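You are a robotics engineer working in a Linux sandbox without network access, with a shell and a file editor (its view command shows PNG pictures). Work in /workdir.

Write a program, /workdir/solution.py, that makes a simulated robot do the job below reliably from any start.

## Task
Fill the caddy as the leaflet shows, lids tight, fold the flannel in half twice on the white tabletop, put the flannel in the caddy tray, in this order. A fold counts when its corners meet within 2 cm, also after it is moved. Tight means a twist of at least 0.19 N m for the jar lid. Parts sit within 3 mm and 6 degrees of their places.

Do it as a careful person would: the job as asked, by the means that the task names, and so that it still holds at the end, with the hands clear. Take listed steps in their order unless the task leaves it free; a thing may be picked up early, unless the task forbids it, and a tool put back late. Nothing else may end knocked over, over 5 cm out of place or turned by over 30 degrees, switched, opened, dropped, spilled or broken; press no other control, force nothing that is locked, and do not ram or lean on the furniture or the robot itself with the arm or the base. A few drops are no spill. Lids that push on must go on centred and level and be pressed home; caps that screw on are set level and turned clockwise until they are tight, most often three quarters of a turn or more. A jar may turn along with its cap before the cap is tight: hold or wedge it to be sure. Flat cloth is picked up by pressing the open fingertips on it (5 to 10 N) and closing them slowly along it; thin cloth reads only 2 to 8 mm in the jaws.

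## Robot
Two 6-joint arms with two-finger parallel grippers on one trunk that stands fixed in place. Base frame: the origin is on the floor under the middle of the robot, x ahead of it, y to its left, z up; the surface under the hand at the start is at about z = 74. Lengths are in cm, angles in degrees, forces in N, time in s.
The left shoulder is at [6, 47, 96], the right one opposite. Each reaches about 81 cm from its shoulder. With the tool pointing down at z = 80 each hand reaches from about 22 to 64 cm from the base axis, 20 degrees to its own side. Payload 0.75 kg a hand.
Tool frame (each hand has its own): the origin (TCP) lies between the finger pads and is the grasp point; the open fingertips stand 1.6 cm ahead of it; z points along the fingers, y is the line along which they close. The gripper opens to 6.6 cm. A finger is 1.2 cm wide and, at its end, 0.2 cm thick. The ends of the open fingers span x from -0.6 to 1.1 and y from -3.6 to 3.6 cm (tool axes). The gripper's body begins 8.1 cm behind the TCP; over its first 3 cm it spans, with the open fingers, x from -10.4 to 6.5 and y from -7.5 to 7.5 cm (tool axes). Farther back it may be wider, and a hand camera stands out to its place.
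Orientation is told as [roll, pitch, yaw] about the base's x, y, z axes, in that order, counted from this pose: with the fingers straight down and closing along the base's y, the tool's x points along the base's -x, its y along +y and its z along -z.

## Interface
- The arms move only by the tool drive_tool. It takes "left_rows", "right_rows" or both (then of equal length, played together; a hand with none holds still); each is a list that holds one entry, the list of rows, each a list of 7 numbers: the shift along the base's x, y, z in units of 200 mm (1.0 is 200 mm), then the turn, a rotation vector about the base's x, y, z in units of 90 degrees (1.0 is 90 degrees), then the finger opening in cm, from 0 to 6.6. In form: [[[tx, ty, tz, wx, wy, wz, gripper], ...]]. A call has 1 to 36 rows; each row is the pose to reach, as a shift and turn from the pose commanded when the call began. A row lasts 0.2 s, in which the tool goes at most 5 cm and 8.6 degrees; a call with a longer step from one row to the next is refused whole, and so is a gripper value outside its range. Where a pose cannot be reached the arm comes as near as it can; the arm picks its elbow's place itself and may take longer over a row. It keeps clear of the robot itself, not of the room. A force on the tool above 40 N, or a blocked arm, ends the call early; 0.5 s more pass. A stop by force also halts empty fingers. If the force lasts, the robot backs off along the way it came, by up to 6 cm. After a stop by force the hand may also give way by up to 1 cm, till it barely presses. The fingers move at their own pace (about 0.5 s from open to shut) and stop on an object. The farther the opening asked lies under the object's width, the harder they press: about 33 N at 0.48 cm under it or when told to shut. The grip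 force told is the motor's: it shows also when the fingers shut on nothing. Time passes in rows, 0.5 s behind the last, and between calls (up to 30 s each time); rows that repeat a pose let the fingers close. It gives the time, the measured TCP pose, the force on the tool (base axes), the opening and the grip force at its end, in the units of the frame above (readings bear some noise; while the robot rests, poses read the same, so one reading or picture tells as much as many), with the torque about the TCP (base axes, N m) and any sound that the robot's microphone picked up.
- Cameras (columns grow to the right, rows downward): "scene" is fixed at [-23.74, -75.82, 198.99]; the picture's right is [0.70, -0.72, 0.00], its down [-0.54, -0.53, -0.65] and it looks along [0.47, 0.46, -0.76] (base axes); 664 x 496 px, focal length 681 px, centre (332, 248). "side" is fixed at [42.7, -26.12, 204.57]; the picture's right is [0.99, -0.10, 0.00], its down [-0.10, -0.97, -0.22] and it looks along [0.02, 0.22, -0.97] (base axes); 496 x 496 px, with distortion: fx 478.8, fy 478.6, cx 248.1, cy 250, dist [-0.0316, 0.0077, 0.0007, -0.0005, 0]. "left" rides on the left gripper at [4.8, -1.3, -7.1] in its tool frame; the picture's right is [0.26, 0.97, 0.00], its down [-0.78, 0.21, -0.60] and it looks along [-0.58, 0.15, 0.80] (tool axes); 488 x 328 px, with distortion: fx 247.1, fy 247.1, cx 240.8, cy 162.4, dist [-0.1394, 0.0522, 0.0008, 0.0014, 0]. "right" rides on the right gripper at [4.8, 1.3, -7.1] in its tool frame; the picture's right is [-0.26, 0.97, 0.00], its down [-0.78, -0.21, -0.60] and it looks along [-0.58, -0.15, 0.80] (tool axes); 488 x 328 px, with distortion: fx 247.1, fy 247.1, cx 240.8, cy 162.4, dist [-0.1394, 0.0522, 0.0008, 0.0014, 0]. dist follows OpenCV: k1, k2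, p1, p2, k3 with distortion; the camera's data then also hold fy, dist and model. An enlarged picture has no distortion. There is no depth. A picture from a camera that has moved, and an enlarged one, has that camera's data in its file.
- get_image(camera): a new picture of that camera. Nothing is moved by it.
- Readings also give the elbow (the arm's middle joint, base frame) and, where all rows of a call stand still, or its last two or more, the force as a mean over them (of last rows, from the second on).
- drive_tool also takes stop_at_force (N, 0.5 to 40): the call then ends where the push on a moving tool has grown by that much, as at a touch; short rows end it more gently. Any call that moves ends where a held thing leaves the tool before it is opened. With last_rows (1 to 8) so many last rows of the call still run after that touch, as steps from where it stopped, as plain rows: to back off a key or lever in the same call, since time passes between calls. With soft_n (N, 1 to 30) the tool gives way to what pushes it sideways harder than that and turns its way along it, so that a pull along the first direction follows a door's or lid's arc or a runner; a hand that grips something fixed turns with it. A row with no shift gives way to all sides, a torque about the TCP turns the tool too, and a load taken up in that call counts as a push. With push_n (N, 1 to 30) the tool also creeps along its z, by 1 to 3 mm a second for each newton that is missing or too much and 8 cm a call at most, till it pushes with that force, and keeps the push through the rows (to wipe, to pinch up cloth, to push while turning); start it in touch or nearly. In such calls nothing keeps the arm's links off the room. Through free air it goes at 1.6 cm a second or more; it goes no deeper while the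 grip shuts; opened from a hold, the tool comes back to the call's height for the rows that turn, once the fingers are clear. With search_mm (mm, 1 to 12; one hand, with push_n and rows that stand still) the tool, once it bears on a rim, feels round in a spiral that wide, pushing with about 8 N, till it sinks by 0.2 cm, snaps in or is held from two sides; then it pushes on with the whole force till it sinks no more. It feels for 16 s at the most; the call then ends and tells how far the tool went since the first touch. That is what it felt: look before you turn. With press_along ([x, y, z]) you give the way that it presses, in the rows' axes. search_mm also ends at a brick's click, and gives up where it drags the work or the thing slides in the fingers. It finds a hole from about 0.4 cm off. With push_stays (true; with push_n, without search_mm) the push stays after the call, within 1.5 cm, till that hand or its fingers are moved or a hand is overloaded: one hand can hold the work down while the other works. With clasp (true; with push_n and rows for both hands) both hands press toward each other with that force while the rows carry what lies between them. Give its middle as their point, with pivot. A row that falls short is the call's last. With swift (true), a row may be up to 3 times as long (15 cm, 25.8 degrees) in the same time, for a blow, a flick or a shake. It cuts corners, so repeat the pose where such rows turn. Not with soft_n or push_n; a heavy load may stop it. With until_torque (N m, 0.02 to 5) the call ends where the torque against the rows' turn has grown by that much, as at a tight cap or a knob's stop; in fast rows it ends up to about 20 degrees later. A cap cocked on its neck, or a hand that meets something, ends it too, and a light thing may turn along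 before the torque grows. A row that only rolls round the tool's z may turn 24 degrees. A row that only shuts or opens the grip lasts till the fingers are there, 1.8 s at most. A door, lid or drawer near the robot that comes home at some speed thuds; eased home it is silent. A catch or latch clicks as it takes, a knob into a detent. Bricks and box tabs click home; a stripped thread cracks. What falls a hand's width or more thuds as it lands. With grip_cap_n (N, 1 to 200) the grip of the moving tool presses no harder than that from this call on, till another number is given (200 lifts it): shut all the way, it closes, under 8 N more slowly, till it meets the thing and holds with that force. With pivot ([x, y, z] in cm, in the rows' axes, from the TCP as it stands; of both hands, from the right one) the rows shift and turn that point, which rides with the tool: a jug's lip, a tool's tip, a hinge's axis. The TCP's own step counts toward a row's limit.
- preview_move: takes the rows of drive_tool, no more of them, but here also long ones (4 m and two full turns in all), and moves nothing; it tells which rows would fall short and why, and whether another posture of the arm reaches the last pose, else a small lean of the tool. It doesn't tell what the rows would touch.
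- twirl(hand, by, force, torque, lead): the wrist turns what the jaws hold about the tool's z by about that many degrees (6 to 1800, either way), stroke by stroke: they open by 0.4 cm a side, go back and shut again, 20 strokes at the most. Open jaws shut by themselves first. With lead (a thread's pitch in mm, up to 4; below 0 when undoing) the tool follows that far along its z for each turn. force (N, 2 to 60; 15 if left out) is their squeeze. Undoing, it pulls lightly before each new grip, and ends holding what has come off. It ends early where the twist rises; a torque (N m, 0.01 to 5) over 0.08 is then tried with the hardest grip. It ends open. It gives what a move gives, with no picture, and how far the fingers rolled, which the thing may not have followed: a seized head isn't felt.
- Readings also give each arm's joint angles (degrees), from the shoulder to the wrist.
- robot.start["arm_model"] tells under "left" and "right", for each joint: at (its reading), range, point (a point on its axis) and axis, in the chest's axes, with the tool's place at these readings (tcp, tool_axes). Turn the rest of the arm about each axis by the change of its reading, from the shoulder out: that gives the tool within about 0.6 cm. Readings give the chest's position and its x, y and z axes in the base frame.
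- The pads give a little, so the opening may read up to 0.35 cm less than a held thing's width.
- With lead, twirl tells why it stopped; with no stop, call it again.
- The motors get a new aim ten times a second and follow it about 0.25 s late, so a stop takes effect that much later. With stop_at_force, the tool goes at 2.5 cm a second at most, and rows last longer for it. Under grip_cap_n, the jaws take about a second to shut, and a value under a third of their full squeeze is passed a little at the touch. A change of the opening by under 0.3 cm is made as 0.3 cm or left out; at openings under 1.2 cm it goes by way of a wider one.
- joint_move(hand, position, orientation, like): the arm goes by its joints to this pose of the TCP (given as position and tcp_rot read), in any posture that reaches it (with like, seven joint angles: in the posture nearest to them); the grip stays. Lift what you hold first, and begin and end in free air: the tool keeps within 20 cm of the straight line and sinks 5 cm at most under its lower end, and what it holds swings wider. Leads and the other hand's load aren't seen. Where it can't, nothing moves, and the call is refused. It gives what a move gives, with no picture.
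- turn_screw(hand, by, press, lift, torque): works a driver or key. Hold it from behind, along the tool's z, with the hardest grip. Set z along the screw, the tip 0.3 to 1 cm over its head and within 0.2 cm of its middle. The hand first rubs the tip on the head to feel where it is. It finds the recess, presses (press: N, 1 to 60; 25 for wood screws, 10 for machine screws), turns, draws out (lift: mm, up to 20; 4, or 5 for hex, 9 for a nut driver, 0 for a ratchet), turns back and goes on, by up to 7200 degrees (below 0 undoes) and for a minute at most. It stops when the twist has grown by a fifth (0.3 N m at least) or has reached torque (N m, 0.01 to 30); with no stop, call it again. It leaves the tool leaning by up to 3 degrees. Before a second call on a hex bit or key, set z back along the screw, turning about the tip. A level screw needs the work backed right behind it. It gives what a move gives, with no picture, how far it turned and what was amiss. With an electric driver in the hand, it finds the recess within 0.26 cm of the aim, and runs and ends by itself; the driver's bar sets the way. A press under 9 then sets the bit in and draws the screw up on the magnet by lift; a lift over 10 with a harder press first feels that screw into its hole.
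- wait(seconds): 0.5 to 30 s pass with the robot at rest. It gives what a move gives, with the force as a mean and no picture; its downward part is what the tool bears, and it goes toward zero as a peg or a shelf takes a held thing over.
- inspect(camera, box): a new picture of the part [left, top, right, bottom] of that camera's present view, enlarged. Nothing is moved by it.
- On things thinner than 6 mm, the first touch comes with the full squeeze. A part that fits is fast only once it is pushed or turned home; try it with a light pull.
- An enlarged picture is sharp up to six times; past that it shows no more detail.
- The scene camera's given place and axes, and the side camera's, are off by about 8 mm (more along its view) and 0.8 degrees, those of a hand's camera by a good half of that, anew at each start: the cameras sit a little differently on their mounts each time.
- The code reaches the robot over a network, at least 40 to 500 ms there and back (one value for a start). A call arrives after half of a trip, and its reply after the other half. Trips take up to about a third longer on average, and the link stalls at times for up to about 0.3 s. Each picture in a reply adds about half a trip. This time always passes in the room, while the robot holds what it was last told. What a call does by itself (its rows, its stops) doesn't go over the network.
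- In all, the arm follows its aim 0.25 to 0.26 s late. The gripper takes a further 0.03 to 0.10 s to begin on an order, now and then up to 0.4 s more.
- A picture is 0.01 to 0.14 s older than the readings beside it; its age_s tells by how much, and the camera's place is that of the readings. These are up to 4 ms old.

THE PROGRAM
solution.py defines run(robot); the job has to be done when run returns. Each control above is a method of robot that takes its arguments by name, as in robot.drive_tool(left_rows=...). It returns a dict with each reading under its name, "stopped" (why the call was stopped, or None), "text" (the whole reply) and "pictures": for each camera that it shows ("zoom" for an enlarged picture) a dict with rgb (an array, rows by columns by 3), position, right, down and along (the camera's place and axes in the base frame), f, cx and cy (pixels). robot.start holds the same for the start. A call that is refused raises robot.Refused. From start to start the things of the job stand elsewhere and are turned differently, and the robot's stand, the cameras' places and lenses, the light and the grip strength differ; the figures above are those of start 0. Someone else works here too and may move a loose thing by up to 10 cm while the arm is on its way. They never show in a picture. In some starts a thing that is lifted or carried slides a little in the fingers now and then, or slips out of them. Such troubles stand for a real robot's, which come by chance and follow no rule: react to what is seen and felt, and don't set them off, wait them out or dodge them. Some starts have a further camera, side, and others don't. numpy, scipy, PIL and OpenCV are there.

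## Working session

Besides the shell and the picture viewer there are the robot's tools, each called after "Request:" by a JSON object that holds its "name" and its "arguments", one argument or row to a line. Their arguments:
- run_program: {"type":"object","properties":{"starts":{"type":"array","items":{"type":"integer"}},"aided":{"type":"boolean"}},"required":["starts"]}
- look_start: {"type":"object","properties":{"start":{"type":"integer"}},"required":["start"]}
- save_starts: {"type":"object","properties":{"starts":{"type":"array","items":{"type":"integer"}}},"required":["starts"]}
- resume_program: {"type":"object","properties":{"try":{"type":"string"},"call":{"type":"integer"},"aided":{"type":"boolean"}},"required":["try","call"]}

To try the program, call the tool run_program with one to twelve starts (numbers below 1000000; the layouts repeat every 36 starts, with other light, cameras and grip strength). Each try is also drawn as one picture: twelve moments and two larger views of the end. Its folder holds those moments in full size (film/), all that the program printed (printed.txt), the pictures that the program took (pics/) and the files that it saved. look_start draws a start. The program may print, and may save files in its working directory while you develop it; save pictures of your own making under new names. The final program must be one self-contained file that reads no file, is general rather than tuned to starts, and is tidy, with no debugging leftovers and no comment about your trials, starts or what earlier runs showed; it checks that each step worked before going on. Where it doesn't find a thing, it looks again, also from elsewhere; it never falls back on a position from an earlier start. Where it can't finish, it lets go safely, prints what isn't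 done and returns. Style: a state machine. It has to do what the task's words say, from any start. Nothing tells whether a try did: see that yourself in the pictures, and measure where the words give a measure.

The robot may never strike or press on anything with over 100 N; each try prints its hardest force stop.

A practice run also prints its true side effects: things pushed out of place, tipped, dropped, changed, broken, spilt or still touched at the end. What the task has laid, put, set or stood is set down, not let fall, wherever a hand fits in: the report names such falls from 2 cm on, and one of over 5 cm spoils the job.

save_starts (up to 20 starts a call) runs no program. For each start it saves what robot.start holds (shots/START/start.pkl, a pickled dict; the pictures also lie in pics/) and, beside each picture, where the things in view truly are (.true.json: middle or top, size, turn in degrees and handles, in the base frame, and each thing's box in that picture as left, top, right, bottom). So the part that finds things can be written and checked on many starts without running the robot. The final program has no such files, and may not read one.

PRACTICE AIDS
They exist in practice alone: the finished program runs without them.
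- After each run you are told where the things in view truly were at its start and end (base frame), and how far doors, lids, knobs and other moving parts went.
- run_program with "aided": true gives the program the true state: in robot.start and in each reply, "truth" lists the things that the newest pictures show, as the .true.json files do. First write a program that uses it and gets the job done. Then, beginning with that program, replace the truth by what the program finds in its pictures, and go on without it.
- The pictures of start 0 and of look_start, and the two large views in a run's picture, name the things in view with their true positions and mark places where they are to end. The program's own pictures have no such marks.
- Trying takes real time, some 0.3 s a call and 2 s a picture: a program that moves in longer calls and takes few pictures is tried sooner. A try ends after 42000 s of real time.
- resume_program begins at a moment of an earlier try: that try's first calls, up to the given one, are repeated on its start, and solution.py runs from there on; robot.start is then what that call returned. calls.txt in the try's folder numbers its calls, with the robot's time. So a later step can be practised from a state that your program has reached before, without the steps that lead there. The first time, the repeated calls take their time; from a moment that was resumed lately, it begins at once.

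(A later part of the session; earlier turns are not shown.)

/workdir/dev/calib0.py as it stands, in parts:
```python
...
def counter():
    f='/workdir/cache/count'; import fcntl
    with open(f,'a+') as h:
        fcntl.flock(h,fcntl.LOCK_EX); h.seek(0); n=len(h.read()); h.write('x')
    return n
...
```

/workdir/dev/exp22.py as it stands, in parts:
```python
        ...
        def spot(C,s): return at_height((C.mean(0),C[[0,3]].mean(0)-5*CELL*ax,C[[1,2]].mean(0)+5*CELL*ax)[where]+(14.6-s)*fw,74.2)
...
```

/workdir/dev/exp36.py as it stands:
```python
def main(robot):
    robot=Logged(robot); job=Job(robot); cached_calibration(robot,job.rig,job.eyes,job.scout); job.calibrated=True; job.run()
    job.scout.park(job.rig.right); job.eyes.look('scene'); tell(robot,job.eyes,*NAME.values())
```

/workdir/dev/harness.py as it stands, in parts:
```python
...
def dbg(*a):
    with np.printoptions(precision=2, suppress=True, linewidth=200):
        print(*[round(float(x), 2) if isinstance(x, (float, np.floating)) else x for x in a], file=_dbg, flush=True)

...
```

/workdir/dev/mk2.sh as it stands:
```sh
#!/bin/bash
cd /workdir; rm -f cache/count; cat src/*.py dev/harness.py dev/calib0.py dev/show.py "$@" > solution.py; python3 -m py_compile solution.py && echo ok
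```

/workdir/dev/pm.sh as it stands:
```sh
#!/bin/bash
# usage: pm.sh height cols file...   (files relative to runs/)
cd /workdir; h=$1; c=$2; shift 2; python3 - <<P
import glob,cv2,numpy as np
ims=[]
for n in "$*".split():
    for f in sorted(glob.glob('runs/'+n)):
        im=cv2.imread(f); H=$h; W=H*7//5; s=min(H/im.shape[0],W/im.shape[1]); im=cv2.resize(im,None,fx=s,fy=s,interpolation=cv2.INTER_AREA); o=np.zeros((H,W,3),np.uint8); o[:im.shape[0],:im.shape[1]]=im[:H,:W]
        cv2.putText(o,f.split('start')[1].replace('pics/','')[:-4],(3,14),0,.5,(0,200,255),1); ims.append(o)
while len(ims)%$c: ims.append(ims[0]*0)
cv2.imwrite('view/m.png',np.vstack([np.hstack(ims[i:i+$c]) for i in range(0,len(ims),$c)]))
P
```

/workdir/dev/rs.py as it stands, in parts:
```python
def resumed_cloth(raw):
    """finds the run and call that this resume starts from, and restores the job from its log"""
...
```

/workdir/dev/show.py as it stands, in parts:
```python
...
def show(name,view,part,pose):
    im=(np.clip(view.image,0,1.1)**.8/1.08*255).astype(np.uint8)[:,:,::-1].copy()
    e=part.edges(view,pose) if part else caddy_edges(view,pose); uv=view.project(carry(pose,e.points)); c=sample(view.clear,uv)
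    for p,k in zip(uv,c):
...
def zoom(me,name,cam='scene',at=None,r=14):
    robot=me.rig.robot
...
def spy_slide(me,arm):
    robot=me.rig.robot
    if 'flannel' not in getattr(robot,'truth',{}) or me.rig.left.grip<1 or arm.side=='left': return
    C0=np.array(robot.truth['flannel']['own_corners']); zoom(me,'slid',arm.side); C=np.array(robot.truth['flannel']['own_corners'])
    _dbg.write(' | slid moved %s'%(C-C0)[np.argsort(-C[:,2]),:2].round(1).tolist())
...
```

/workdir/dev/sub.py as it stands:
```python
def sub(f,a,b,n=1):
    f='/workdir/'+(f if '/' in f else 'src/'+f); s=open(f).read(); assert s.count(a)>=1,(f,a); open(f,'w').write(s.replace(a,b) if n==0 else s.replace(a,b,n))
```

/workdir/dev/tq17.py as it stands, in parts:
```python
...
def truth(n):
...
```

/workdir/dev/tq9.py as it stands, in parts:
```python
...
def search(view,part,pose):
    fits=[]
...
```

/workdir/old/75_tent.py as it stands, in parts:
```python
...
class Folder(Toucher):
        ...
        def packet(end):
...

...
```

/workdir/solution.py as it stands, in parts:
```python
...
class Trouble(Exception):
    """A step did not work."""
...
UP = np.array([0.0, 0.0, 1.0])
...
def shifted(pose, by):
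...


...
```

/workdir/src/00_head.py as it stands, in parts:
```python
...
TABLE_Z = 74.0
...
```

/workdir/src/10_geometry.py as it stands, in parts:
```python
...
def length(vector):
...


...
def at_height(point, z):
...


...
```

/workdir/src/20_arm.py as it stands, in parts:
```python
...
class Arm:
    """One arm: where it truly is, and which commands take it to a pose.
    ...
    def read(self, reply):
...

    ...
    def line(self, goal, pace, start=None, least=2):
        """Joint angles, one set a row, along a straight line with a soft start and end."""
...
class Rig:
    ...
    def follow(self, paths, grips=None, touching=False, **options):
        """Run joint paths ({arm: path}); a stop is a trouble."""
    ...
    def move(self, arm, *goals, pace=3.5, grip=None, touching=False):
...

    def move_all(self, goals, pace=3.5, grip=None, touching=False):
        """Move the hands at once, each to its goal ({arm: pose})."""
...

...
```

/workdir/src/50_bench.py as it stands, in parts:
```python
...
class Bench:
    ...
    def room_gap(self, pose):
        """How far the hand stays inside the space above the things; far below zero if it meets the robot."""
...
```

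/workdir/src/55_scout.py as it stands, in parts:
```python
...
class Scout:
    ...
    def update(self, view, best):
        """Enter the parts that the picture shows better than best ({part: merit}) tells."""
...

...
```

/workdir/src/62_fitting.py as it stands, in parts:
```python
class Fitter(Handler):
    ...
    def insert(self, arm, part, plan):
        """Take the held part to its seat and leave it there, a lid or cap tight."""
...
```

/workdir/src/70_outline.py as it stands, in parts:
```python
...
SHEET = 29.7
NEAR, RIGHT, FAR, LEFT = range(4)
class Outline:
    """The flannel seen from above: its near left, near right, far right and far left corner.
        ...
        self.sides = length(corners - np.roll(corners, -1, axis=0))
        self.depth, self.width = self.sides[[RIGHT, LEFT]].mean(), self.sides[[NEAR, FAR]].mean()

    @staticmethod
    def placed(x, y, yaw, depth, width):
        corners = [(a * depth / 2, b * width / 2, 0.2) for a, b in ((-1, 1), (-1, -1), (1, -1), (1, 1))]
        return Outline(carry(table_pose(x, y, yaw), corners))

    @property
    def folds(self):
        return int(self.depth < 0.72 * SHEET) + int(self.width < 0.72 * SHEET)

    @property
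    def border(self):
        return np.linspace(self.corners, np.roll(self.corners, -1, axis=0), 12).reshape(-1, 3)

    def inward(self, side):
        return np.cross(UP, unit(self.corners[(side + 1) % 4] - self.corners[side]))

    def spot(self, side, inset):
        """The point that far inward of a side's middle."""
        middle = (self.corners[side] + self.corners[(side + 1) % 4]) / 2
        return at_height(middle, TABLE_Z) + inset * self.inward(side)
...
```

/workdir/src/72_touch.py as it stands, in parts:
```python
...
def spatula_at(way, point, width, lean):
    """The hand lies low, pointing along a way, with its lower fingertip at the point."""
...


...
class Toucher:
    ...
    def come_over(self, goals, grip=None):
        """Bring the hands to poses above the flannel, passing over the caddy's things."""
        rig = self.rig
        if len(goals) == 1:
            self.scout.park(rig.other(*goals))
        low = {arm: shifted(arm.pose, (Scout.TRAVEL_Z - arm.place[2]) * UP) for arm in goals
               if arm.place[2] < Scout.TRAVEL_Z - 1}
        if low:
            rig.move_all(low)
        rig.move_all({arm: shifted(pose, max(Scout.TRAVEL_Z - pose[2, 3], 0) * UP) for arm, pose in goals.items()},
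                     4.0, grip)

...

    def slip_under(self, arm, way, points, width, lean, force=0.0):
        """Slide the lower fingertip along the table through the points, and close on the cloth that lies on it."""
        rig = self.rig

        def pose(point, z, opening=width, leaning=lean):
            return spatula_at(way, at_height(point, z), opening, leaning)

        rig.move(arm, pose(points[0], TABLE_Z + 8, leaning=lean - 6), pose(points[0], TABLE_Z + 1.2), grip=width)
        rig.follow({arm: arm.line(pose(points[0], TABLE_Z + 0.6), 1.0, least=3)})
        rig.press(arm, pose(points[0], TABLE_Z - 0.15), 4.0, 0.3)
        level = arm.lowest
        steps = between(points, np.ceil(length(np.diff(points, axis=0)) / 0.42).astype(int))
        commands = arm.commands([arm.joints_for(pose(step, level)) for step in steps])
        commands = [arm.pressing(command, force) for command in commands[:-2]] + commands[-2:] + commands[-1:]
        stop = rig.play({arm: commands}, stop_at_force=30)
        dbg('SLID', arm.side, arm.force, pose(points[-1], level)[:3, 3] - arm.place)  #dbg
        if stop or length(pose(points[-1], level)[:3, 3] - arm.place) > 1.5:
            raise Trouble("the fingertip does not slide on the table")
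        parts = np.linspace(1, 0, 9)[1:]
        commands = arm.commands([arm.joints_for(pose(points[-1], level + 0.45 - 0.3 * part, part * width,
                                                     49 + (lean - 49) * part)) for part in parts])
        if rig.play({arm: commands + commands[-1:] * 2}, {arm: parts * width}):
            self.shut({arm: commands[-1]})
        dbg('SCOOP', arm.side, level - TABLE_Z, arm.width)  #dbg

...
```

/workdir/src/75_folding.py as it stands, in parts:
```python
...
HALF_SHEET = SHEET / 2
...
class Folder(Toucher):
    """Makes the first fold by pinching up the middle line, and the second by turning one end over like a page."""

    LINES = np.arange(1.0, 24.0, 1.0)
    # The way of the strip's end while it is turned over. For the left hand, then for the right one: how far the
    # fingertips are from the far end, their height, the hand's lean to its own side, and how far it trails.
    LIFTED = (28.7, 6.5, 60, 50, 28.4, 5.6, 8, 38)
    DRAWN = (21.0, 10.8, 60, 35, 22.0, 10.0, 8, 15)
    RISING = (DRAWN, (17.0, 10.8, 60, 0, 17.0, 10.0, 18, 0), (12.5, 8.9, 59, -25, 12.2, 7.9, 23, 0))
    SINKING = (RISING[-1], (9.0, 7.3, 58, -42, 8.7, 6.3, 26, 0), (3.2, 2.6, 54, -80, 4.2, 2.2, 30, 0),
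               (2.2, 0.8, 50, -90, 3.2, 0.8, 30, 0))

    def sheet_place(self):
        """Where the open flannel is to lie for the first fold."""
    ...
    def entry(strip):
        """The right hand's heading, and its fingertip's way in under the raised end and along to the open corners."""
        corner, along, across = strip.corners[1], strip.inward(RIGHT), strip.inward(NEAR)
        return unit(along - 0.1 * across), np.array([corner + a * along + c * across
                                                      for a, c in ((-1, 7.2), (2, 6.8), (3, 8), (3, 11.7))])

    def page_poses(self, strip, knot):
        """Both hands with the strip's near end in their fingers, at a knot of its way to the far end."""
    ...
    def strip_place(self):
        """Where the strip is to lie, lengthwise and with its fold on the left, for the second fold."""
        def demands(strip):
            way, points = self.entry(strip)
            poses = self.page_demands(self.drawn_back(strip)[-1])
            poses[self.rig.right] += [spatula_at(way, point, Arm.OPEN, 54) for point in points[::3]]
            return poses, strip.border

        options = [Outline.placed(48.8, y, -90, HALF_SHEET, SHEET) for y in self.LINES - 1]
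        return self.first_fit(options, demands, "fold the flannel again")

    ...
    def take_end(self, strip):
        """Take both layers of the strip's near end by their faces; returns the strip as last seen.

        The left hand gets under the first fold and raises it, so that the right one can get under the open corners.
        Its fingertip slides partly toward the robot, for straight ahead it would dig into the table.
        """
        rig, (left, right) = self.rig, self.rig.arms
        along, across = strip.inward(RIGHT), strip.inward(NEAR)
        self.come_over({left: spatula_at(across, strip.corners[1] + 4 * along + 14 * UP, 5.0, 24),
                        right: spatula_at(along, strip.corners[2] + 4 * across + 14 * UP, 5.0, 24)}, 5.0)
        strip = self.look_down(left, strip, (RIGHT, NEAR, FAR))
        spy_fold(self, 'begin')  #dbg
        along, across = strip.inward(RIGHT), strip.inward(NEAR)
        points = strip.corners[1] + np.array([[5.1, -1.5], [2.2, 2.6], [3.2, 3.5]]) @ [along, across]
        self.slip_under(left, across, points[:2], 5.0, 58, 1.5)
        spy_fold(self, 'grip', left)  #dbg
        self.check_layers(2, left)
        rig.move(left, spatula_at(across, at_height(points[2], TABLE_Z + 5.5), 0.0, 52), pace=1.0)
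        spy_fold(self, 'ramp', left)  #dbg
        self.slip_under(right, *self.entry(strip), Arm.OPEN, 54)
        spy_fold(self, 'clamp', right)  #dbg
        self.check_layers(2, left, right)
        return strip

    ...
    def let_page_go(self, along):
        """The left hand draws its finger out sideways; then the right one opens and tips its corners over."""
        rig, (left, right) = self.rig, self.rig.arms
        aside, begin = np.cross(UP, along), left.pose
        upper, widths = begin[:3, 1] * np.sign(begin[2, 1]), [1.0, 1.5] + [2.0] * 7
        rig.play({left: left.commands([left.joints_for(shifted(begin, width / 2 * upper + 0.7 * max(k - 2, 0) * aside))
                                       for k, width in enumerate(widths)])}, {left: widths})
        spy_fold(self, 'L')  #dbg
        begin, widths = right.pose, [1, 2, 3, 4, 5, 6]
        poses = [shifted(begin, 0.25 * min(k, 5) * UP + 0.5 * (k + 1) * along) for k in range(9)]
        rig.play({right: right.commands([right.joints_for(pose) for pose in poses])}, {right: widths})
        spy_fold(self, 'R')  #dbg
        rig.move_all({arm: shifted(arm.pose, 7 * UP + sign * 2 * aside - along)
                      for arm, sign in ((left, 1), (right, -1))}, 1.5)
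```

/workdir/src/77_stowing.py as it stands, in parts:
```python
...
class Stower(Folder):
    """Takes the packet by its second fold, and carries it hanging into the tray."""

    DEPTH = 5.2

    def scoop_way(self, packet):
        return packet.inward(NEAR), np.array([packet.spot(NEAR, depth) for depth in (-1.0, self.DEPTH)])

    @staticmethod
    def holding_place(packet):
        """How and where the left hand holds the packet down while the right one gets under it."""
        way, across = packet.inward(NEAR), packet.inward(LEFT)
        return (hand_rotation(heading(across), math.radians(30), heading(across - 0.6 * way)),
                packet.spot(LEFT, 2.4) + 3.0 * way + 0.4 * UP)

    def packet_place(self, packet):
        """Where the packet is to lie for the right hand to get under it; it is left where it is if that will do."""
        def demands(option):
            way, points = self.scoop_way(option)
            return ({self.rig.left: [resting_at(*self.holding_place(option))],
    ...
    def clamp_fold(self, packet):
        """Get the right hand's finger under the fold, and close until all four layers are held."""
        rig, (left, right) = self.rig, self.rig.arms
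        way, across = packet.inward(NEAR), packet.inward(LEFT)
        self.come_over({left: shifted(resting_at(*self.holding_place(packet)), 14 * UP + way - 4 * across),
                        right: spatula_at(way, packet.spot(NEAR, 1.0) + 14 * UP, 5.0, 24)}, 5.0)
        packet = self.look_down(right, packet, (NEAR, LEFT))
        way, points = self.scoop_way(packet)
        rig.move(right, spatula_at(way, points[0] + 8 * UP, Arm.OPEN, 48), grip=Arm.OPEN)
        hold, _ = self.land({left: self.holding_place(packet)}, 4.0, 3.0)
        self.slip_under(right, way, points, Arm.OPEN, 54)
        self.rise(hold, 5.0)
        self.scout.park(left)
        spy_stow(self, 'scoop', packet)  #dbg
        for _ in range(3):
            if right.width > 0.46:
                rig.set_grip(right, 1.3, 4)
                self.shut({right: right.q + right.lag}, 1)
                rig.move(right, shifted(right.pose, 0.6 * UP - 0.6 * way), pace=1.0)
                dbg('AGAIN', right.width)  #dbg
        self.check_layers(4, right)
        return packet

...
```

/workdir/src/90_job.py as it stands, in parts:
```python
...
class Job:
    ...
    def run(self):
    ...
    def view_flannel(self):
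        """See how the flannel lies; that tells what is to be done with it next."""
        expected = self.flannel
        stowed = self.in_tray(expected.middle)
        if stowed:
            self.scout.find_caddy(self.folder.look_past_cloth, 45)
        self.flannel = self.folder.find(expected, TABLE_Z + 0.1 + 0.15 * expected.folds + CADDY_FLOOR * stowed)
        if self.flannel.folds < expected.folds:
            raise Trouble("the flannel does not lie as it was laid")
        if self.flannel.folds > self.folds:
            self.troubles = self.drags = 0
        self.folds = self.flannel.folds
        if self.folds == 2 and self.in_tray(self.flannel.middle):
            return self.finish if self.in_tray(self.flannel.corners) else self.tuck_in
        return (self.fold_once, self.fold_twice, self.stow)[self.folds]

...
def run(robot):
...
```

View /workdir/view/m.png

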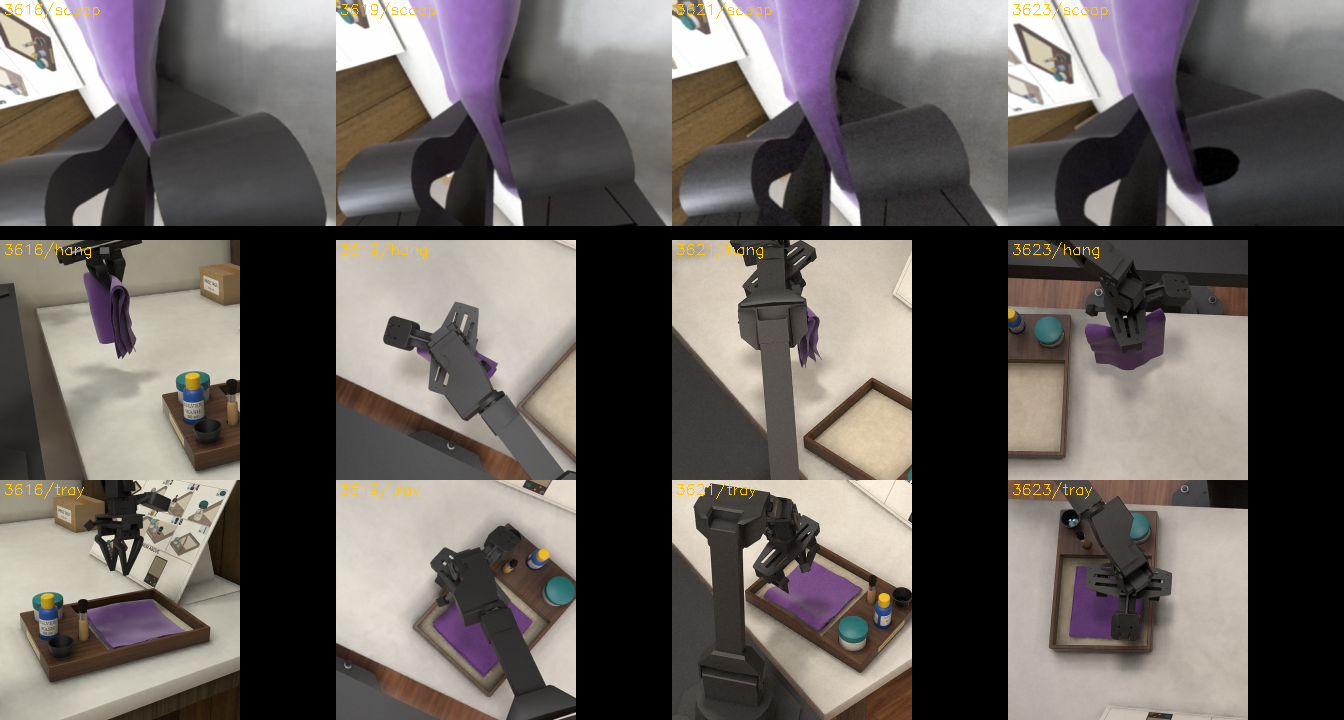

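```bash
cd /workdir && cat dev/exp82.py && python3 - <<'P'
import sys; sys.path.insert(0,'dev')
from sub import sub
sub('72_touch.py','''        rig = self.rig

        def pose(point, z, opening=width, leaning=lean):
            return spatula_at(way, at_height(point, z), opening, leaning)

        rig.move(arm, pose(points[0], TABLE_Z + 8, leaning=lean - 6), pose(points[0], TABLE_Z + 1.2), grip=width)
        rig.follow({arm: arm.line(pose(points[0], TABLE_Z + 0.6), 1.0, least=3)})
''','''        rig = self.rig

        def pose(point, z, opening=width, leaning=lean):
            return self.spatula(way, at_height(point, z), opening, leaning)

        rig.move(arm, pose(points[0], TABLE_Z + 8, leaning=lean - 6), pose(points[0], TABLE_Z + 1.2), grip=width)
        rig.follow({arm: arm.line(pose(points[0], TABLE_Z + 0.6), 1.0, least=3)})
''')
sub('72_touch.py','''    def slip_under(self''','''    def spatula(self, way, point, width, lean):
        """The low-lying hand's pose, steeper than that lean where the robot's own platform is close behind it."""
        while lean > 30 and self.bench.room_gap(spatula_at(way, at_height(point, TABLE_Z), width, lean)) < -8:
            lean -= 1
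        return spatula_at(way, point, width, lean)

    def slip_under(self''')
sub('72_touch.py','''        if stop or length(pose(points[-1], level)''','''        spy_slide(self, arm)  #dbg
        if stop or length(pose(points[-1], level)''')
sub('75_folding.py','''[spatula_at(way, point, Arm.OPEN, 54) for point in points[::3]]''','''[self.spatula(way, point, Arm.OPEN, 54) for point in points[::3]]''')
sub('75_folding.py','''Outline.placed(48.8, y, -90''','''Outline.placed(self.STRIP_X, y, -90''')
sub('75_folding.py','''    LINES = np.arange(1.0, 24.0, 1.0)
''','''    LINES = np.arange(1.0, 24.0, 1.0)
    STRIP_X = 46.3
''')
sub('77_stowing.py','''    DEPTH = 5.2

    def scoop_way(self, packet):
        return packet.inward(NEAR), np.array([packet.spot(NEAR, depth) for depth in (-1.0, self.DEPTH)])
''','''    DEPTH = 5.2
    SAWING = ((-1.0, -4.0), (0.4, -3.5), (3.2, 3.5), (DEPTH, 0.0))
    FORCE = 1.5

    def scoop_way(self, packet):
        """The hand's heading and its fingertip's way; that runs to and fro, or the fold would cling and roll up."""
        return packet.inward(NEAR), np.array([packet.spot(NEAR, depth) + aside * packet.inward(LEFT)
                                              for depth, aside in self.SAWING])
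''')
sub('77_stowing.py','self.slip_under(right, way, points, Arm.OPEN, 54)','self.slip_under(right, way, points, Arm.OPEN, 54, self.FORCE)')
sub('dev/show.py',''' or me.rig.left.grip<1 or arm.side=='left': return
    C0=np.array(robot.truth['flannel']['own_corners']); zoom(me,'slid',arm.side);''',''' or arm.side=='left': return
    C0=np.array(robot.truth['flannel']['own_corners']); zoom(me,'slid' if me.rig.left.grip>1 else 'under',arm.side);''')
P
cat > dev/exp86.py <<'P'
def main(raw):
    robot,job=resumed_cloth(raw); V=eval(open('/workdir/cache/var').read()); v=V[counter()%len(V)]; dbg('VAR',v); vars(job.folder).update(v)
    job.TRIES=1; job.run()
P
echo '[{}]' > cache/var; dev/mk2.sh dev/rs.py dev/exp86.py; cat dev/tq17.py | head -30
```

```text
def main(raw):
    robot,job=resumed_cloth(raw); F=job.folder; v=counter(); var=eval(open('/workdir/cache/var').read())[v]; dbg('VAR',var); vars(F).update(var)
    strip=F.find(job.flannel,TABLE_Z+0.25)
    packet=F.fold_strip(strip); packet=F.find(packet,TABLE_Z+0.4); jpg('packet',job.eyes.look('left'))
    if var.get('stow'): job.flannel=packet; job.folds=2; job.drags=0; job.TRIES=2; job.run()
ok
import sys,json,glob; sys.path.insert(0,'/workdir/dev')
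from mock import *
S=module(); out=[]; S.dbg=lambda *a: out.append(a) if a[0] in('DRAG',) else None
def truth(n):
    f=(glob.glob(f'/workdir/shots/{n}/*scene*.true.json')+glob.glob(f'/workdir/shots/{n}/*/*scene*.true.json'))[0]; return {t['name']:t for t in json.load(open(f))['things']}
for k,n in enumerate(map(int,sys.argv[1:]) if len(sys.argv)>1 else range(36)):
    m=Mock(S); J=S.Job(m); T=truth(n); c=T['caddy']; J.eyes.caddy=S.table_pose(*c['centre'][:2],c['yaw']); J.bench.seated=list(S.PARTS); F=J.folder; out.clear(); s='%2d'%n
    F.check_layers=lambda *a:None; F.look_down=lambda arm,o,*a:o; S.spy_stow=S.spy_fold=lambda *a:None; low=[9,9,9]; drv=m.drive_tool; ob=J.bench.obstacles()
    def d(**kw):
        r=drv(**kw); low[:]=np.minimum(low,[min(S.carry(P,PTS)[:,2].min() for P in m.P.values())-74,min(S.hand_gap(S.carry(S.inverse(P),ob),6) for P in m.P.values()),min(J.bench.room_gap(P) for P in m.P.values())]); return r
    m.drive_tool=d
    try:
        C=np.array(T['flannel']['own_corners']); C[:,2]=74.1; a=F.sheet_place(); F.spread(S.Outline(C),a); st=F.fold_sheet(a); b=F.strip_place(); s+=' B %.1f'%b.middle[1]; J.scout.park(J.rig.right); F.turn_strip(st,b); J.scout.park(J.rig.right); J.scout.park(J.rig.left); p=F.fold_strip(b); s+=' E %.1f'%(p.middle[0]+7.4); p=S.Outline.placed(p.middle[0]+1,p.middle[1]+1,8,14.85,14.85); g=F.packet_place(p); s+=' P %s'%('stay' if g is p else S.table_values(g.pose).round()); g is p or F.slide_packet(p,g); F.tray_track(F.take_up(g))
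    except S.Trouble as e: s+=' !! '+str(e)
    print(s,str([a[3] for a in out]).replace(', 1.0','').replace(' ',''),'body/obst/room',np.round(low,1))
```

Request:
{"name": "resume_program", "arguments": {
  "try": "141_start3622",
  "call": 549,
  "aided": true
}}

```text
start 3622: the program ran to its end; ended at 1178 s after 42 calls; force stops 0; side effects: none; picture: runs/142_start3622/film.png
truly, at the start (base frame, cm): caddy middle [39.9, -27.0, 75.5], turned 110.0 degrees; soaking jar middle [36.4, 55.4, 76.8], turned 158.0 degrees; ring sieve middle [34.0, 30.5, 76.3], turned -14.0 degrees; silver wash bottle middle [23.8, 21.4, 78.5], turned -2.0 degrees; eye loupe middle [53.1, 37.9, 76.2], turned -2.0 degrees; ring brush middle [38.7, 38.2, 78.5], turned -99.0 degrees; jar lid middle [34.2, 44.4, 74.7], turned -96.0 degrees; bottle cap middle [33.0, 37.0, 75.0], turned -108.0 degrees; flannel middle [45.4, 9.7, 74.2], its own corners [[28.8, 22.0, 74.1], [32.6, -6.3, 74.3], [62.0, -2.7, 74.1], [58.3, 25.8, 74.1]], 97% lying open; white tabletop top [51.2, 12.5, 74.0], turned -90.0 degrees; caddy tray top [35.6, -28.5, 74.8], turned 110.0 degrees
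truly, at the end (base frame, cm): caddy middle [39.9, -27.0, 75.5], turned 110.0 degrees; soaking jar middle [51.4, -29.6, 77.6], turned -53.0 degrees; ring sieve middle [51.5, -29.4, 77.5], turned 170.0 degrees; silver wash bottle middle [50.9, -22.1, 79.3], turned -65.0 degrees; eye loupe middle [48.7, -15.9, 77.0], turned -82.0 degrees; ring brush middle [45.1, -20.8, 79.3], turned 164.0 degrees; jar lid middle [51.4, -29.6, 80.0], turned -93.0 degrees; bottle cap middle [50.9, -22.1, 83.4], turned 94.0 degrees; flannel middle [35.5, -28.4, 75.2], its own corners [[31.0, -37.1, 74.9], [30.9, -37.0, 75.7], [31.4, -37.2, 75.3], [31.2, -37.4, 75.0]], 26% lying open; white tabletop top [51.2, 12.5, 74.0], turned -90.0 degrees; caddy tray top [35.5, -28.5, 74.8], turned 110.0 degrees
done
```

Request:
{"name": "resume_program", "arguments": {
  "try": "141_start3625",
  "call": 504,
  "aided": true
}}

```text
start 3625: the program ran to its end; ended at 1074 s after 44 calls; force stops 0; side effects: none; picture: runs/143_start3625/film.png
truly, at the start (base frame, cm): caddy middle [42.2, -31.5, 75.5], turned -66.0 degrees; soaking jar middle [30.8, 26.0, 76.8], turned 155.0 degrees; ring sieve middle [39.4, 28.4, 76.3], turned 116.0 degrees; silver wash bottle middle [23.6, 35.7, 78.5], turned -170.0 degrees; eye loupe middle [22.7, 18.9, 76.2], turned 177.0 degrees; ring brush middle [23.2, 40.5, 78.5], turned -92.0 degrees; jar lid middle [51.4, 38.4, 74.7], turned -68.0 degrees; bottle cap middle [23.4, -10.4, 75.0], turned 41.0 degrees; flannel middle [43.2, 4.5, 74.2], its own corners [[26.9, 17.2, 74.1], [29.9, -11.2, 74.3], [59.5, -8.3, 74.1], [56.6, 20.2, 74.1]], 96% lying open; white tabletop top [51.2, 7.5, 74.0], turned -90.0 degrees; caddy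 tray top [46.4, -29.6, 74.8], turned -66.0 degrees; leaflet middle [71.2, -8.6, 87.3], turned -91.0 degrees
truly, at the end (base frame, cm): caddy middle [42.2, -31.5, 75.5], turned -66.0 degrees; soaking jar middle [30.3, -29.6, 77.6], turned -49.0 degrees; ring sieve middle [30.3, -29.7, 77.5], turned -78.0 degrees; silver wash bottle middle [31.5, -37.0, 79.3], turned 156.0 degrees; eye loupe middle [34.0, -43.0, 77.0], turned 139.0 degrees; ring brush middle [37.3, -38.0, 79.3], turned -66.0 degrees; jar lid middle [30.3, -29.6, 80.0], turned -52.0 degrees; bottle cap middle [31.5, -37.0, 83.4], turned -94.0 degrees; flannel middle [45.5, -29.2, 75.3], its own corners [[42.2, -37.1, 74.9], [39.9, -37.9, 75.5], [40.6, -38.5, 75.2], [41.3, -37.8, 75.0]], 27% lying open; white tabletop top [51.2, 7.5, 74.0], turned -90.0 degrees; caddy tray top [46.4, -29.6, 74.8], turned -66.0 degrees; leaflet middle [71.2, -8.6, 87.3], turned -91.0 degrees
done
```

```bash
cd /workdir; cat > dev/s1.sh <<'P'
#!/bin/bash
cd /workdir; for r in "$@"; do for d in runs/${r}_*; do echo -n "${d#runs/}: "; tr '\n' ' ' < $d/debug.txt | grep -oE "VAR \{[^}]*\}|true spread [0-9.]+|SLID right \[[^]]*\] \[[^]]*\]|scoop [^|A-Z]*|AGAIN|true( [0-9]+\.[0-9]){4}|tray SPREAD [0-9.]+|TROUBLE [0-9]+ [a-z_ ]*|CRASH.*" | tr '\n' '|' | tr -s ' '; echo; done; done
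P
chmod +x dev/s1.sh; dev/s1.sh 142 143; dev/pm.sh 240 4 '14[23]_*/slid.jpg' '14[23]_*/scoop.jpg'
```

```text
142_start3622: VAR {}|true spread 0.86|SLID right [-6.8 -9.6 6.5] [ 0.35 -0.27 -0.03]|scoop 0.38 pushed 0.2 0.4 0.6 0.6 |true 8.6 9.5 9.9 10.0|tray SPREAD 0.86|true spread 0.86|
143_start3625: VAR {}|true spread 2.71|SLID right [-4.5 -8.5 6.7] [-0.2 0.32 0.04]|scoop 0.30 pushed -1.1 -1.1 -0.1 -0.6 |true 8.8 9.5 10.2 10.0|tray SPREAD 2.51|true spread 2.51|
```

View /workdir/view/m.png

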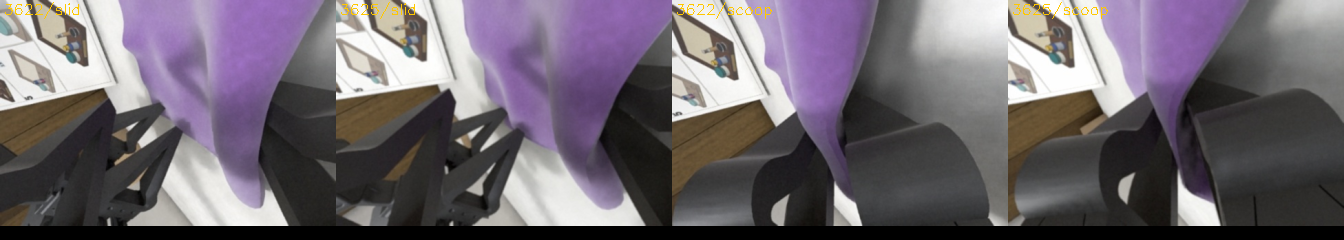

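```bash
cd /workdir && for s in 3616 3619 3621 3622 3623; do echo -n "$s "; tr '\n' ' ' < runs/141_start$s/debug.txt | grep -oE "clamp [^|A-Z]*Q-tip[^|A-Z]*|laid Q-tip[^|A-Z]*|\| R Q-E[^|A-Z]*|end SPREAD[^|A-Z]*Q-E[^|A-Z]*|true spread [0-9.]+ x [^]]*\] y [^]]*\]" | head -5 | tr '\n' '|' | tr -s ' '; echo; done; ls runs/141_start3621/pics | tail -14 | tr '\n' ' '; dev/pm.sh 300 3 '141_start3621/laid.jpg' '141_start3621/end.jpg' '141_start3621/pics/51[0-4]_*.png'
```

```text
3616 clamp 0.25 Q-tip -3.2 -2.3 2.4 d 0.1 -0.3 0.1 |laid Q-tip -0.0 -2.2 3.0 || R Q-E -0.1 0.4 0.4 |end SPREAD 0.81 Q-E -0.1 0.4 0.4 |true spread 0.81 x [-0.1 0.1 0. -0. ] y [-0.1 0.5 -0.3 -0.1]|
3619 clamp 0.24 Q-tip -2.8 -2.0 2.1 d 0.0 -0.4 0.3 |laid Q-tip 0.0 -2.4 2.5 || R Q-E -0.4 0.7 0.6 |end SPREAD 1.30 Q-E -0.4 0.7 0.6 |true spread 1.30 x [-0.2 -0.1 0.2 0.1] y [ 0.2 0.6 -0.7 -0.1]|
3621 clamp 0.24 Q-tip -2.6 -1.9 1.6 d 0.0 -0.4 0.2 |laid Q-tip 0.1 -1.9 2.2 || R Q-E -0.8 -0.1 1.7 |end SPREAD 2.22 Q-E -0.8 -0.1 1.7 |true spread 2.22 x [-0.4 -0.4 0.5 0.3] y [ 0.1 0. -0.3 0.2]|
3622 clamp 0.22 Q-tip -2.6 -2.5 2.4 d 0.0 -0.2 0.1 |laid Q-tip 0.4 -2.2 3.0 || R Q-E -0.3 0.1 0.5 |end SPREAD 0.86 Q-E -0.3 0.1 0.5 |true spread 0.86 x [-0.3 0. 0.1 0.2] y [-0.1 0.3 -0.3 0.1]|
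3623 clamp 0.26 Q-tip -2.1 -2.2 2.1 d 0.0 -0.2 0.3 |laid Q-tip 0.7 -1.7 2.7 || R Q-E -0.6 0.0 0.5 |end SPREAD 1.07 Q-E -0.6 0.0 0.5 |true spread 1.07 x [-0.3 -0.3 0.3 0.3] y [-0.2 0.4 -0.3 0.2]|
585_right.json 585_right.png 588_zoom.json 588_zoom.png 590_right.json 590_right.png 596_zoom.json 596_zoom.png 598_right.json 598_right.png 600_right.json 600_right.png 602_scene.json 602_scene.png 
```

View /workdir/view/m.png

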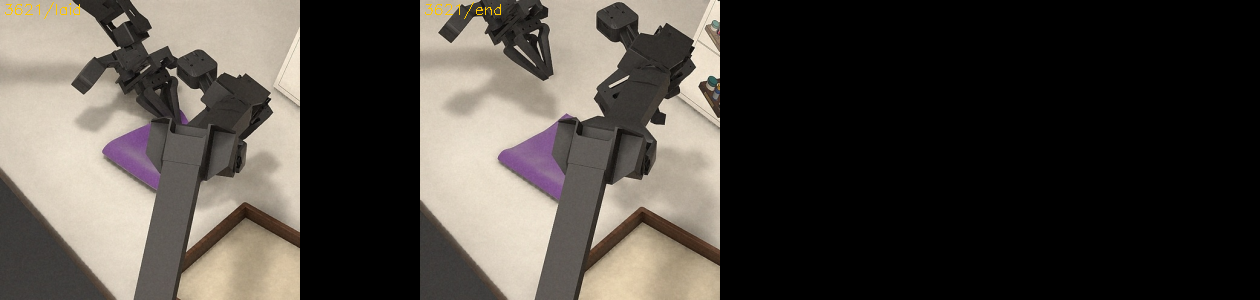

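```bash
cd /workdir && ls runs/141_start3621/pics | grep png | tail -18 | tr '\n' ' '; f=$(ls runs/141_start3621/pics | grep -E "^5[56].*(left|right).png" | tail -5 | sed 's#^#141_start3621/pics/#'); dev/pm.sh 300 3 $f
```

```text
539_left.png 542_left.png 548_right.png 551_zoom.png 553_right.png 556_zoom.png 558_right.png 560_right.png 562_zoom.png 567_left.png 569_right.png 585_right.png 588_zoom.png 590_right.png 596_zoom.png 598_right.png 600_right.png 602_scene.png 
```

View /workdir/view/m.png

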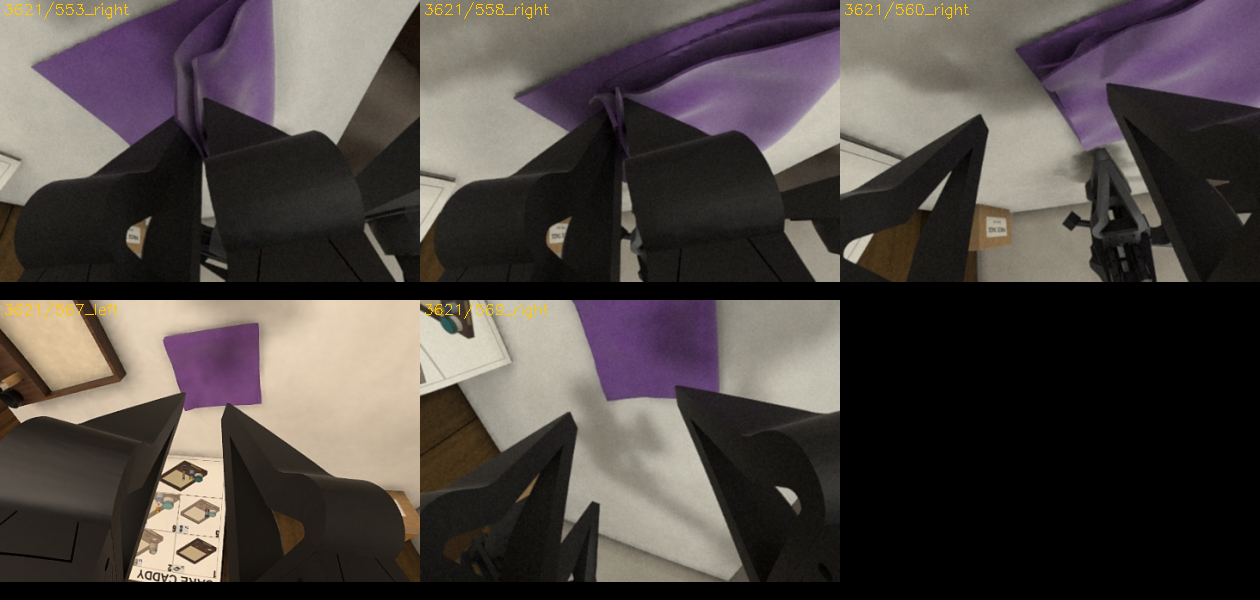

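```bash
cd /workdir && python3 - <<'P'
import glob,re,numpy as np
A=[];B=[]
for f in glob.glob('runs/1[2-4]*/debug.txt'):
    for l in open(f):
        m=re.search(r'SEEN \d+ (\d) \[(.*?)\] \[(.*?)\] \[(.*?)\] true (spread ([\d.]+)|gaps \[(.*?)\])',l)
        if m:
            s=np.array(m[3].split(),float); p=np.array(m[2].split(),float)
            if m[1]=='2': A.append((float(m[6]),s.max(),s.min(),p[1]<-12))
            else: B.append((max(map(float,m[7].split())),s[[1,3]].max(),s[[0,2]].min(),s[[0,2]].max()))
print(' '.join('%.1f:%.1f/%.1f%s'%(a,b,c,'t'*int(t)) for a,b,c,t in sorted(set(A))))
print(' '.join('%.1f:%.1f/%.0f/%.0f'%b for b in sorted(set(B))[::2]))
P
```

```text
0.8:15.4/14.3 0.9:14.8/14.6t 0.9:15.2/14.2 0.9:14.9/14.5t 0.9:15.0/14.4t 1.0:15.1/14.6 1.0:15.2/14.4t 1.0:15.1/14.7t 1.1:15.5/13.9 1.1:15.0/14.5t 1.1:15.2/14.5t 1.1:14.9/14.2t 1.1:15.3/14.7 1.1:15.4/13.9 1.1:15.4/14.4 1.1:15.2/14.4 1.1:15.3/14.1 1.2:15.1/14.5t 1.3:15.4/13.9 1.3:15.0/14.3 1.3:15.3/14.4 1.3:15.3/14.5t 1.4:15.1/14.2 1.4:15.1/14.0 1.4:15.6/14.2 1.4:15.0/13.4 1.5:15.4/14.5t 1.5:15.0/14.5t 1.5:15.5/14.1 1.5:15.4/14.4t 1.6:15.5/14.1 1.6:15.0/13.1t 1.6:15.2/14.4 1.7:15.6/13.1t 2.0:15.8/14.2t 2.1:15.2/13.7 2.2:14.9/14.1 2.2:15.2/14.0 2.3:15.5/14.6 2.5:15.7/14.6t 2.5:16.4/14.1t 2.5:15.3/12.1t 2.5:15.5/11.7t 2.6:15.6/14.0 2.7:15.6/13.6 2.7:15.3/14.4 2.7:15.4/14.5 3.0:16.2/13.5t 3.6:15.3/13.6 3.6:15.6/14.0 13.8:19.6/14.0t
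0.4:14.9/30/30 0.5:14.7/29/30 0.5:14.7/30/30 0.5:14.8/29/29 0.5:14.8/30/30 0.5:14.9/30/30 0.5:14.9/30/30 0.5:14.9/30/30 0.5:15.0/28/28 0.5:15.0/28/32 0.5:15.1/28/30 0.6:14.6/29/30 0.6:14.6/30/30 0.6:14.7/30/30 0.6:14.8/30/30 0.6:14.9/30/30 0.6:15.0/30/30 0.6:15.1/28/30 0.7:14.6/30/30 1.0:14.6/30/30 1.1:14.8/29/31 1.5:14.5/29/30 2.2:23.7/14/14 2.2:23.8/13/16 2.2:24.4/12/18
```

```bash
cd /workdir && python3 - <<'P'
import sys; sys.path.insert(0,'dev')
from sub import sub
sub('75_folding.py','''"""The left hand draws its finger out sideways; then the right one opens and tips its corners over."""''','''"""The left hand draws its finger out sideways; the right one opens, tips its corners over and pats them."""''')
sub('75_folding.py','''for k in range(9)]
''','''for k in range(9)]
        poses += [shifted(begin, height * UP + 4.7 * along - 0.3 * aside) for height in (0.9, 0.5, 0.1, 0.1, 0.7, 1.5)]
''')
sub('70_outline.py','''    @property
    def border(self):''','''    @property
    def even(self):
        """Whether the sides are as long as they are when the corners of each fold meet."""
        return self.folds == 0 or all(-2.8 < side - SHEET / 2 < 2.0 for side in np.sort(self.sides)[:2 * self.folds])

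    @property
    def border(self):''')
sub('90_job.py','''        if self.flannel.folds < expected.folds:
            raise Trouble("the flannel does not lie as it was laid")
''','''        if self.flannel.folds < expected.folds:
            raise Trouble("the flannel does not lie as it was laid")
        if not self.flannel.even:
            raise Trouble("the flannel's corners do not meet")
''')
P
cat > dev/final.sh <<'P'
#!/bin/bash
cd /workdir; python3 - <<'Q'
import glob
parts=[''.join(l for l in open(f) if not l.rstrip().endswith('#dbg')).strip('\n') for f in sorted(glob.glob('src/*.py'))]
open('solution.py','w').write('\n\n\n'.join(parts)+'\n')
Q
python3 -m py_compile solution.py && wc -l solution.py; grep -nE "dbg|spy_|show\(|tell\(|open\(" solution.py
P
chmod +x dev/final.sh; dev/final.sh; dev/mk2.sh dev/exp36.py; sed -i 's/S.spy_stow=S.spy_fold=/S.spy_stow=S.spy_slide=S.spy_fold=/' dev/tq17.py; cd /tmp && time python3 /workdir/dev/tq17.py > /tmp/q17.txt 2>&1; awk '{$1=$1};1' /tmp/q17.txt | sed -E 's/\[\[.*\]\] body.obst.room//' | tr '\n' ';' | cut -c1-2500
```

```text
2379 solution.py
ok
HANDS 0.0 (array([35.1, 4.8, 81.9]), array([32. , 0.5, 80.6]));HANDS 0.0 (array([35.1, 4.8, 81.9]), array([32.1, 0.8, 78.5]));HANDS 0.0 (array([35.1, 4.8, 81.9]), array([32.2, 0.3, 77.5]));HANDS 0.0 (array([35.1, 4.8, 81.9]), array([32.3, 0.7, 76.2]));0 B 0.0 E 51.0 P stay  [-1.7 0.9 -9. ];HANDS 0.0 (array([35.1, 4.8, 81.9]), array([32. , 0.4, 80.4]));HANDS 0.0 (array([35.1, 4.8, 81.9]), array([32.1, 0.7, 78.4]));HANDS 0.0 (array([35.1, 4.8, 81.9]), array([32.2, 0.3, 77.7]));HANDS 0.0 (array([35.1, 4.8, 81.9]), array([32.3, 0.6, 75.9]));1 B 0.0 E 51.0 P stay  [-2.1 1.4 -9. ];HANDS 0.0 (array([35.1, 9.9, 81.7]), array([32. , 5.6, 80.6]));HANDS 0.0 (array([35.1, 9.9, 81.7]), array([32.1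, 5.9, 78.6]));HANDS 0.0 (array([35.1, 9.9, 81.7]), array([32.2, 5.3, 77.5]));HANDS 0.0 (array([35.1, 9.9, 81.7]), array([32.3, 5.7, 76. ]));2 B 5.0 E 49.5 P stay  [-2. 0.8 -9. ];HANDS 0.0 (array([35.1, 8.9, 81.7]), array([32. , 4.6, 80.6]));HANDS 0.0 (array([35.1, 8.9, 81.7]), array([32.1, 4.9, 78.6]));HANDS 0.0 (array([35.1, 8.9, 81.7]), array([32.2, 4.3, 77.5]));HANDS 0.0 (array([35.1, 8.9, 81.7]), array([32.3, 4.7, 76.1]));3 B 4.0 E 49.5 P stay  [-2. 1.1 -9. ];HANDS 0.0 (array([35.1, 4.8, 81.9]), array([32. , 0.5, 80.5]));HANDS 0.0 (array([35.1, 4.8, 81.9]), array([32.1, 0.8, 78.5]));HANDS 0.0 (array([35.1, 4.8, 81.9]), array([32.2, 0.3, 77.5]));HANDS 0.0 (array([35.1, 4.8, 81.9]), array([32.3, 0.7, 76.1]));4 B 0.0 E 51.0 P stay  [-1.9 1.5 -9. ];HANDS 0.0 (array([35.1, 9.9, 81.7]), array([32. , 5.5, 80.6]));HANDS 0.0 (array([35.1, 9.9, 81.7]), array([32.1, 5.9, 78.6]));HANDS 0.0 (array([35.1, 9.9, 81.7]), array([32.2, 5.3, 77.5]));HANDS 0.0 (array([35.1, 9.9, 81.7]), array([32.3, 5.7, 76.1]));5 B 5.0 E 49.5 P stay  [-1.9 1.4 -9. ];HANDS 0.0 (array([35.1, 9.9, 81.7]), array([32. , 5.6, 80.5]));HANDS 0.0 (array([35.1, 9.9, 81.7]), array([32.1, 5.9, 78.6]));HANDS 0.0 (array([35.1, 9.9, 81.7]), array([32.3, 5.8, 79.1]));HANDS 0.0 (array([35.1, 9.9, 81.7]), array([32.3, 5.6, 75.8]));6 B 5.0 E 49.5 P stay  [-2.2 1. -9. ];HANDS 0.0 (array([35.1, 7.9, 81.8]), array([32. , 3.6, 80.6]));HANDS 0.0 (array([35.1, 7.9, 81.8]), array([32.1, 3.8, 78.6]));HANDS 0.0 (array([35.1, 7.9, 81.8]), array([32.2, 3.3, 77.5]));HANDS 0.0 (array([35.1, 7.9, 81.8]), array([32.3, 3.7, 76.1]));7 B 3.0 E 51.0 P stay  [-1.9 1.3 -9. ];HANDS 0.0 (array([35.1, 6.9, 81.8]), array([32. , 2.5, 80.6]));HANDS 0.0 (array([35.1, 6.9, 81.8]), array([32.1, 2.8, 78.5]));HANDS 0.0 (array([35.1, 6.9, 81.8]), array([32.2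,
real	0m57.869s
user	0m57.777s
sys	0m0.186s
```

```bash
cd /workdir && python3 - <<'P'
import sys; sys.path.insert(0,'dev')
from sub import sub
sub('75_folding.py','STRIP_X = 46.3','STRIP_X = 46.7')
sub('75_folding.py','((-1, 7.2), (2, 6.8), (3, 8), (3, 11.7))','((-0.6, 7.2), (2, 6.8), (3, 8), (3, 11.7))')
sub('75_folding.py','[3.2, 3.5]]','[3.7, 3.5]]')
sub('72_touch.py','''spatula_at(way, at_height(point, TABLE_Z), width, lean)) < -8:''','''spatula_at(way, at_height(point - 0.4 * way, TABLE_Z), width, lean)) < -8:''')
P
cat > dev/exp87.py <<'P'
def main(raw):
    robot,job=resumed_cloth(raw); F=job.folder; rig=job.rig; left,right=rig.arms
    for x,y,yaw in((46.7,4,-90),(46.1,0,-87)):
        strip=Outline.placed(x,y,yaw,HALF_SHEET,SHEET); along, across = strip.inward(RIGHT), strip.inward(NEAR)
        F.come_over({left: spatula_at(across, strip.corners[1] + 4 * along + 14 * UP, 5.0, 24), right: spatula_at(along, strip.corners[2] + 4 * across + 14 * UP, 5.0, 24)}, 5.0)
        rig.move(left, spatula_at(across, at_height(strip.corners[1]+3.7*along+3.5*across, TABLE_Z + 5.5), 0.0, 52), pace=2.0,grip=0.)
        o=rig.call
        def call(name,**k):
            r=o(name,**k); t=[l for l in r['text'].split('\n') if ':' not in l[:26] or 'short' in l or 'itself' in l]; dbg(robot.n,right.tip,left.force,str(t)[:260])
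            if right.lowest<74.5 and not _os.path.exists('a%d.jpg'%y): open('a%d.jpg'%y,'w'); zoom(F,'a%d'%y,at=right.tip+[-4,4,8],r=16); zoom(F,'b%d'%y,'left')
            return r
        rig.call=call
        try: F.slip_under(right,*F.entry(strip),Arm.OPEN,54); rig.move_all(F.page_poses(strip, F.LIFTED), 1.0, touching=True)
        except Trouble as e: dbg('TROUBLE',e)
        rig.call=o
P
dev/mk2.sh dev/rs.py dev/exp87.py
```

```text
ok
```

Request:
{"name": "resume_program", "arguments": {
  "try": "141_start3622",
  "call": 549,
  "aided": true
}}

```text
start 3622: the program ran to its end; ended at 1147 s after 24 calls; force stops 0; side effects: none; picture: runs/144_start3622/film.png
truly, at the start (base frame, cm): caddy middle [39.9, -27.0, 75.5], turned 110.0 degrees; soaking jar middle [36.4, 55.4, 76.8], turned 158.0 degrees; ring sieve middle [34.0, 30.5, 76.3], turned -14.0 degrees; silver wash bottle middle [23.8, 21.4, 78.5], turned -2.0 degrees; eye loupe middle [53.1, 37.9, 76.2], turned -2.0 degrees; ring brush middle [38.7, 38.2, 78.5], turned -99.0 degrees; jar lid middle [34.2, 44.4, 74.7], turned -96.0 degrees; bottle cap middle [33.0, 37.0, 75.0], turned -108.0 degrees; flannel middle [45.4, 9.7, 74.2], its own corners [[28.8, 22.0, 74.1], [32.6, -6.3, 74.3], [62.0, -2.7, 74.1], [58.3, 25.8, 74.1]], 97% lying open; white tabletop top [51.2, 12.5, 74.0], turned -90.0 degrees; caddy tray top [35.6, -28.5, 74.8], turned 110.0 degrees
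truly, at the end (base frame, cm): caddy middle [39.9, -27.0, 75.5], turned 110.0 degrees; soaking jar middle [51.4, -29.6, 77.6], turned -53.0 degrees; silver wash bottle middle [50.9, -22.1, 79.3], turned -65.0 degrees; eye loupe middle [48.7, -15.9, 77.0], turned -82.0 degrees; ring brush middle [45.1, -20.8, 79.4], turned 164.0 degrees; jar lid middle [51.4, -29.6, 80.0], turned -93.0 degrees; bottle cap middle [50.9, -22.1, 83.4], turned 94.0 degrees; flannel middle [43.8, 5.1, 74.5], its own corners [[51.9, -0.5, 74.1], [51.5, -0.8, 74.8], [51.7, -0.3, 74.5], [51.9, -0.9, 74.3]], 26% lying open; white tabletop top [51.2, 12.5, 74.0], turned -90.0 degrees; caddy tray top [35.5, -28.5, 74.8], turned 110.0 degrees; leaflet middle [73.2, -5.1, 87.3], turned -91.0 degrees
```

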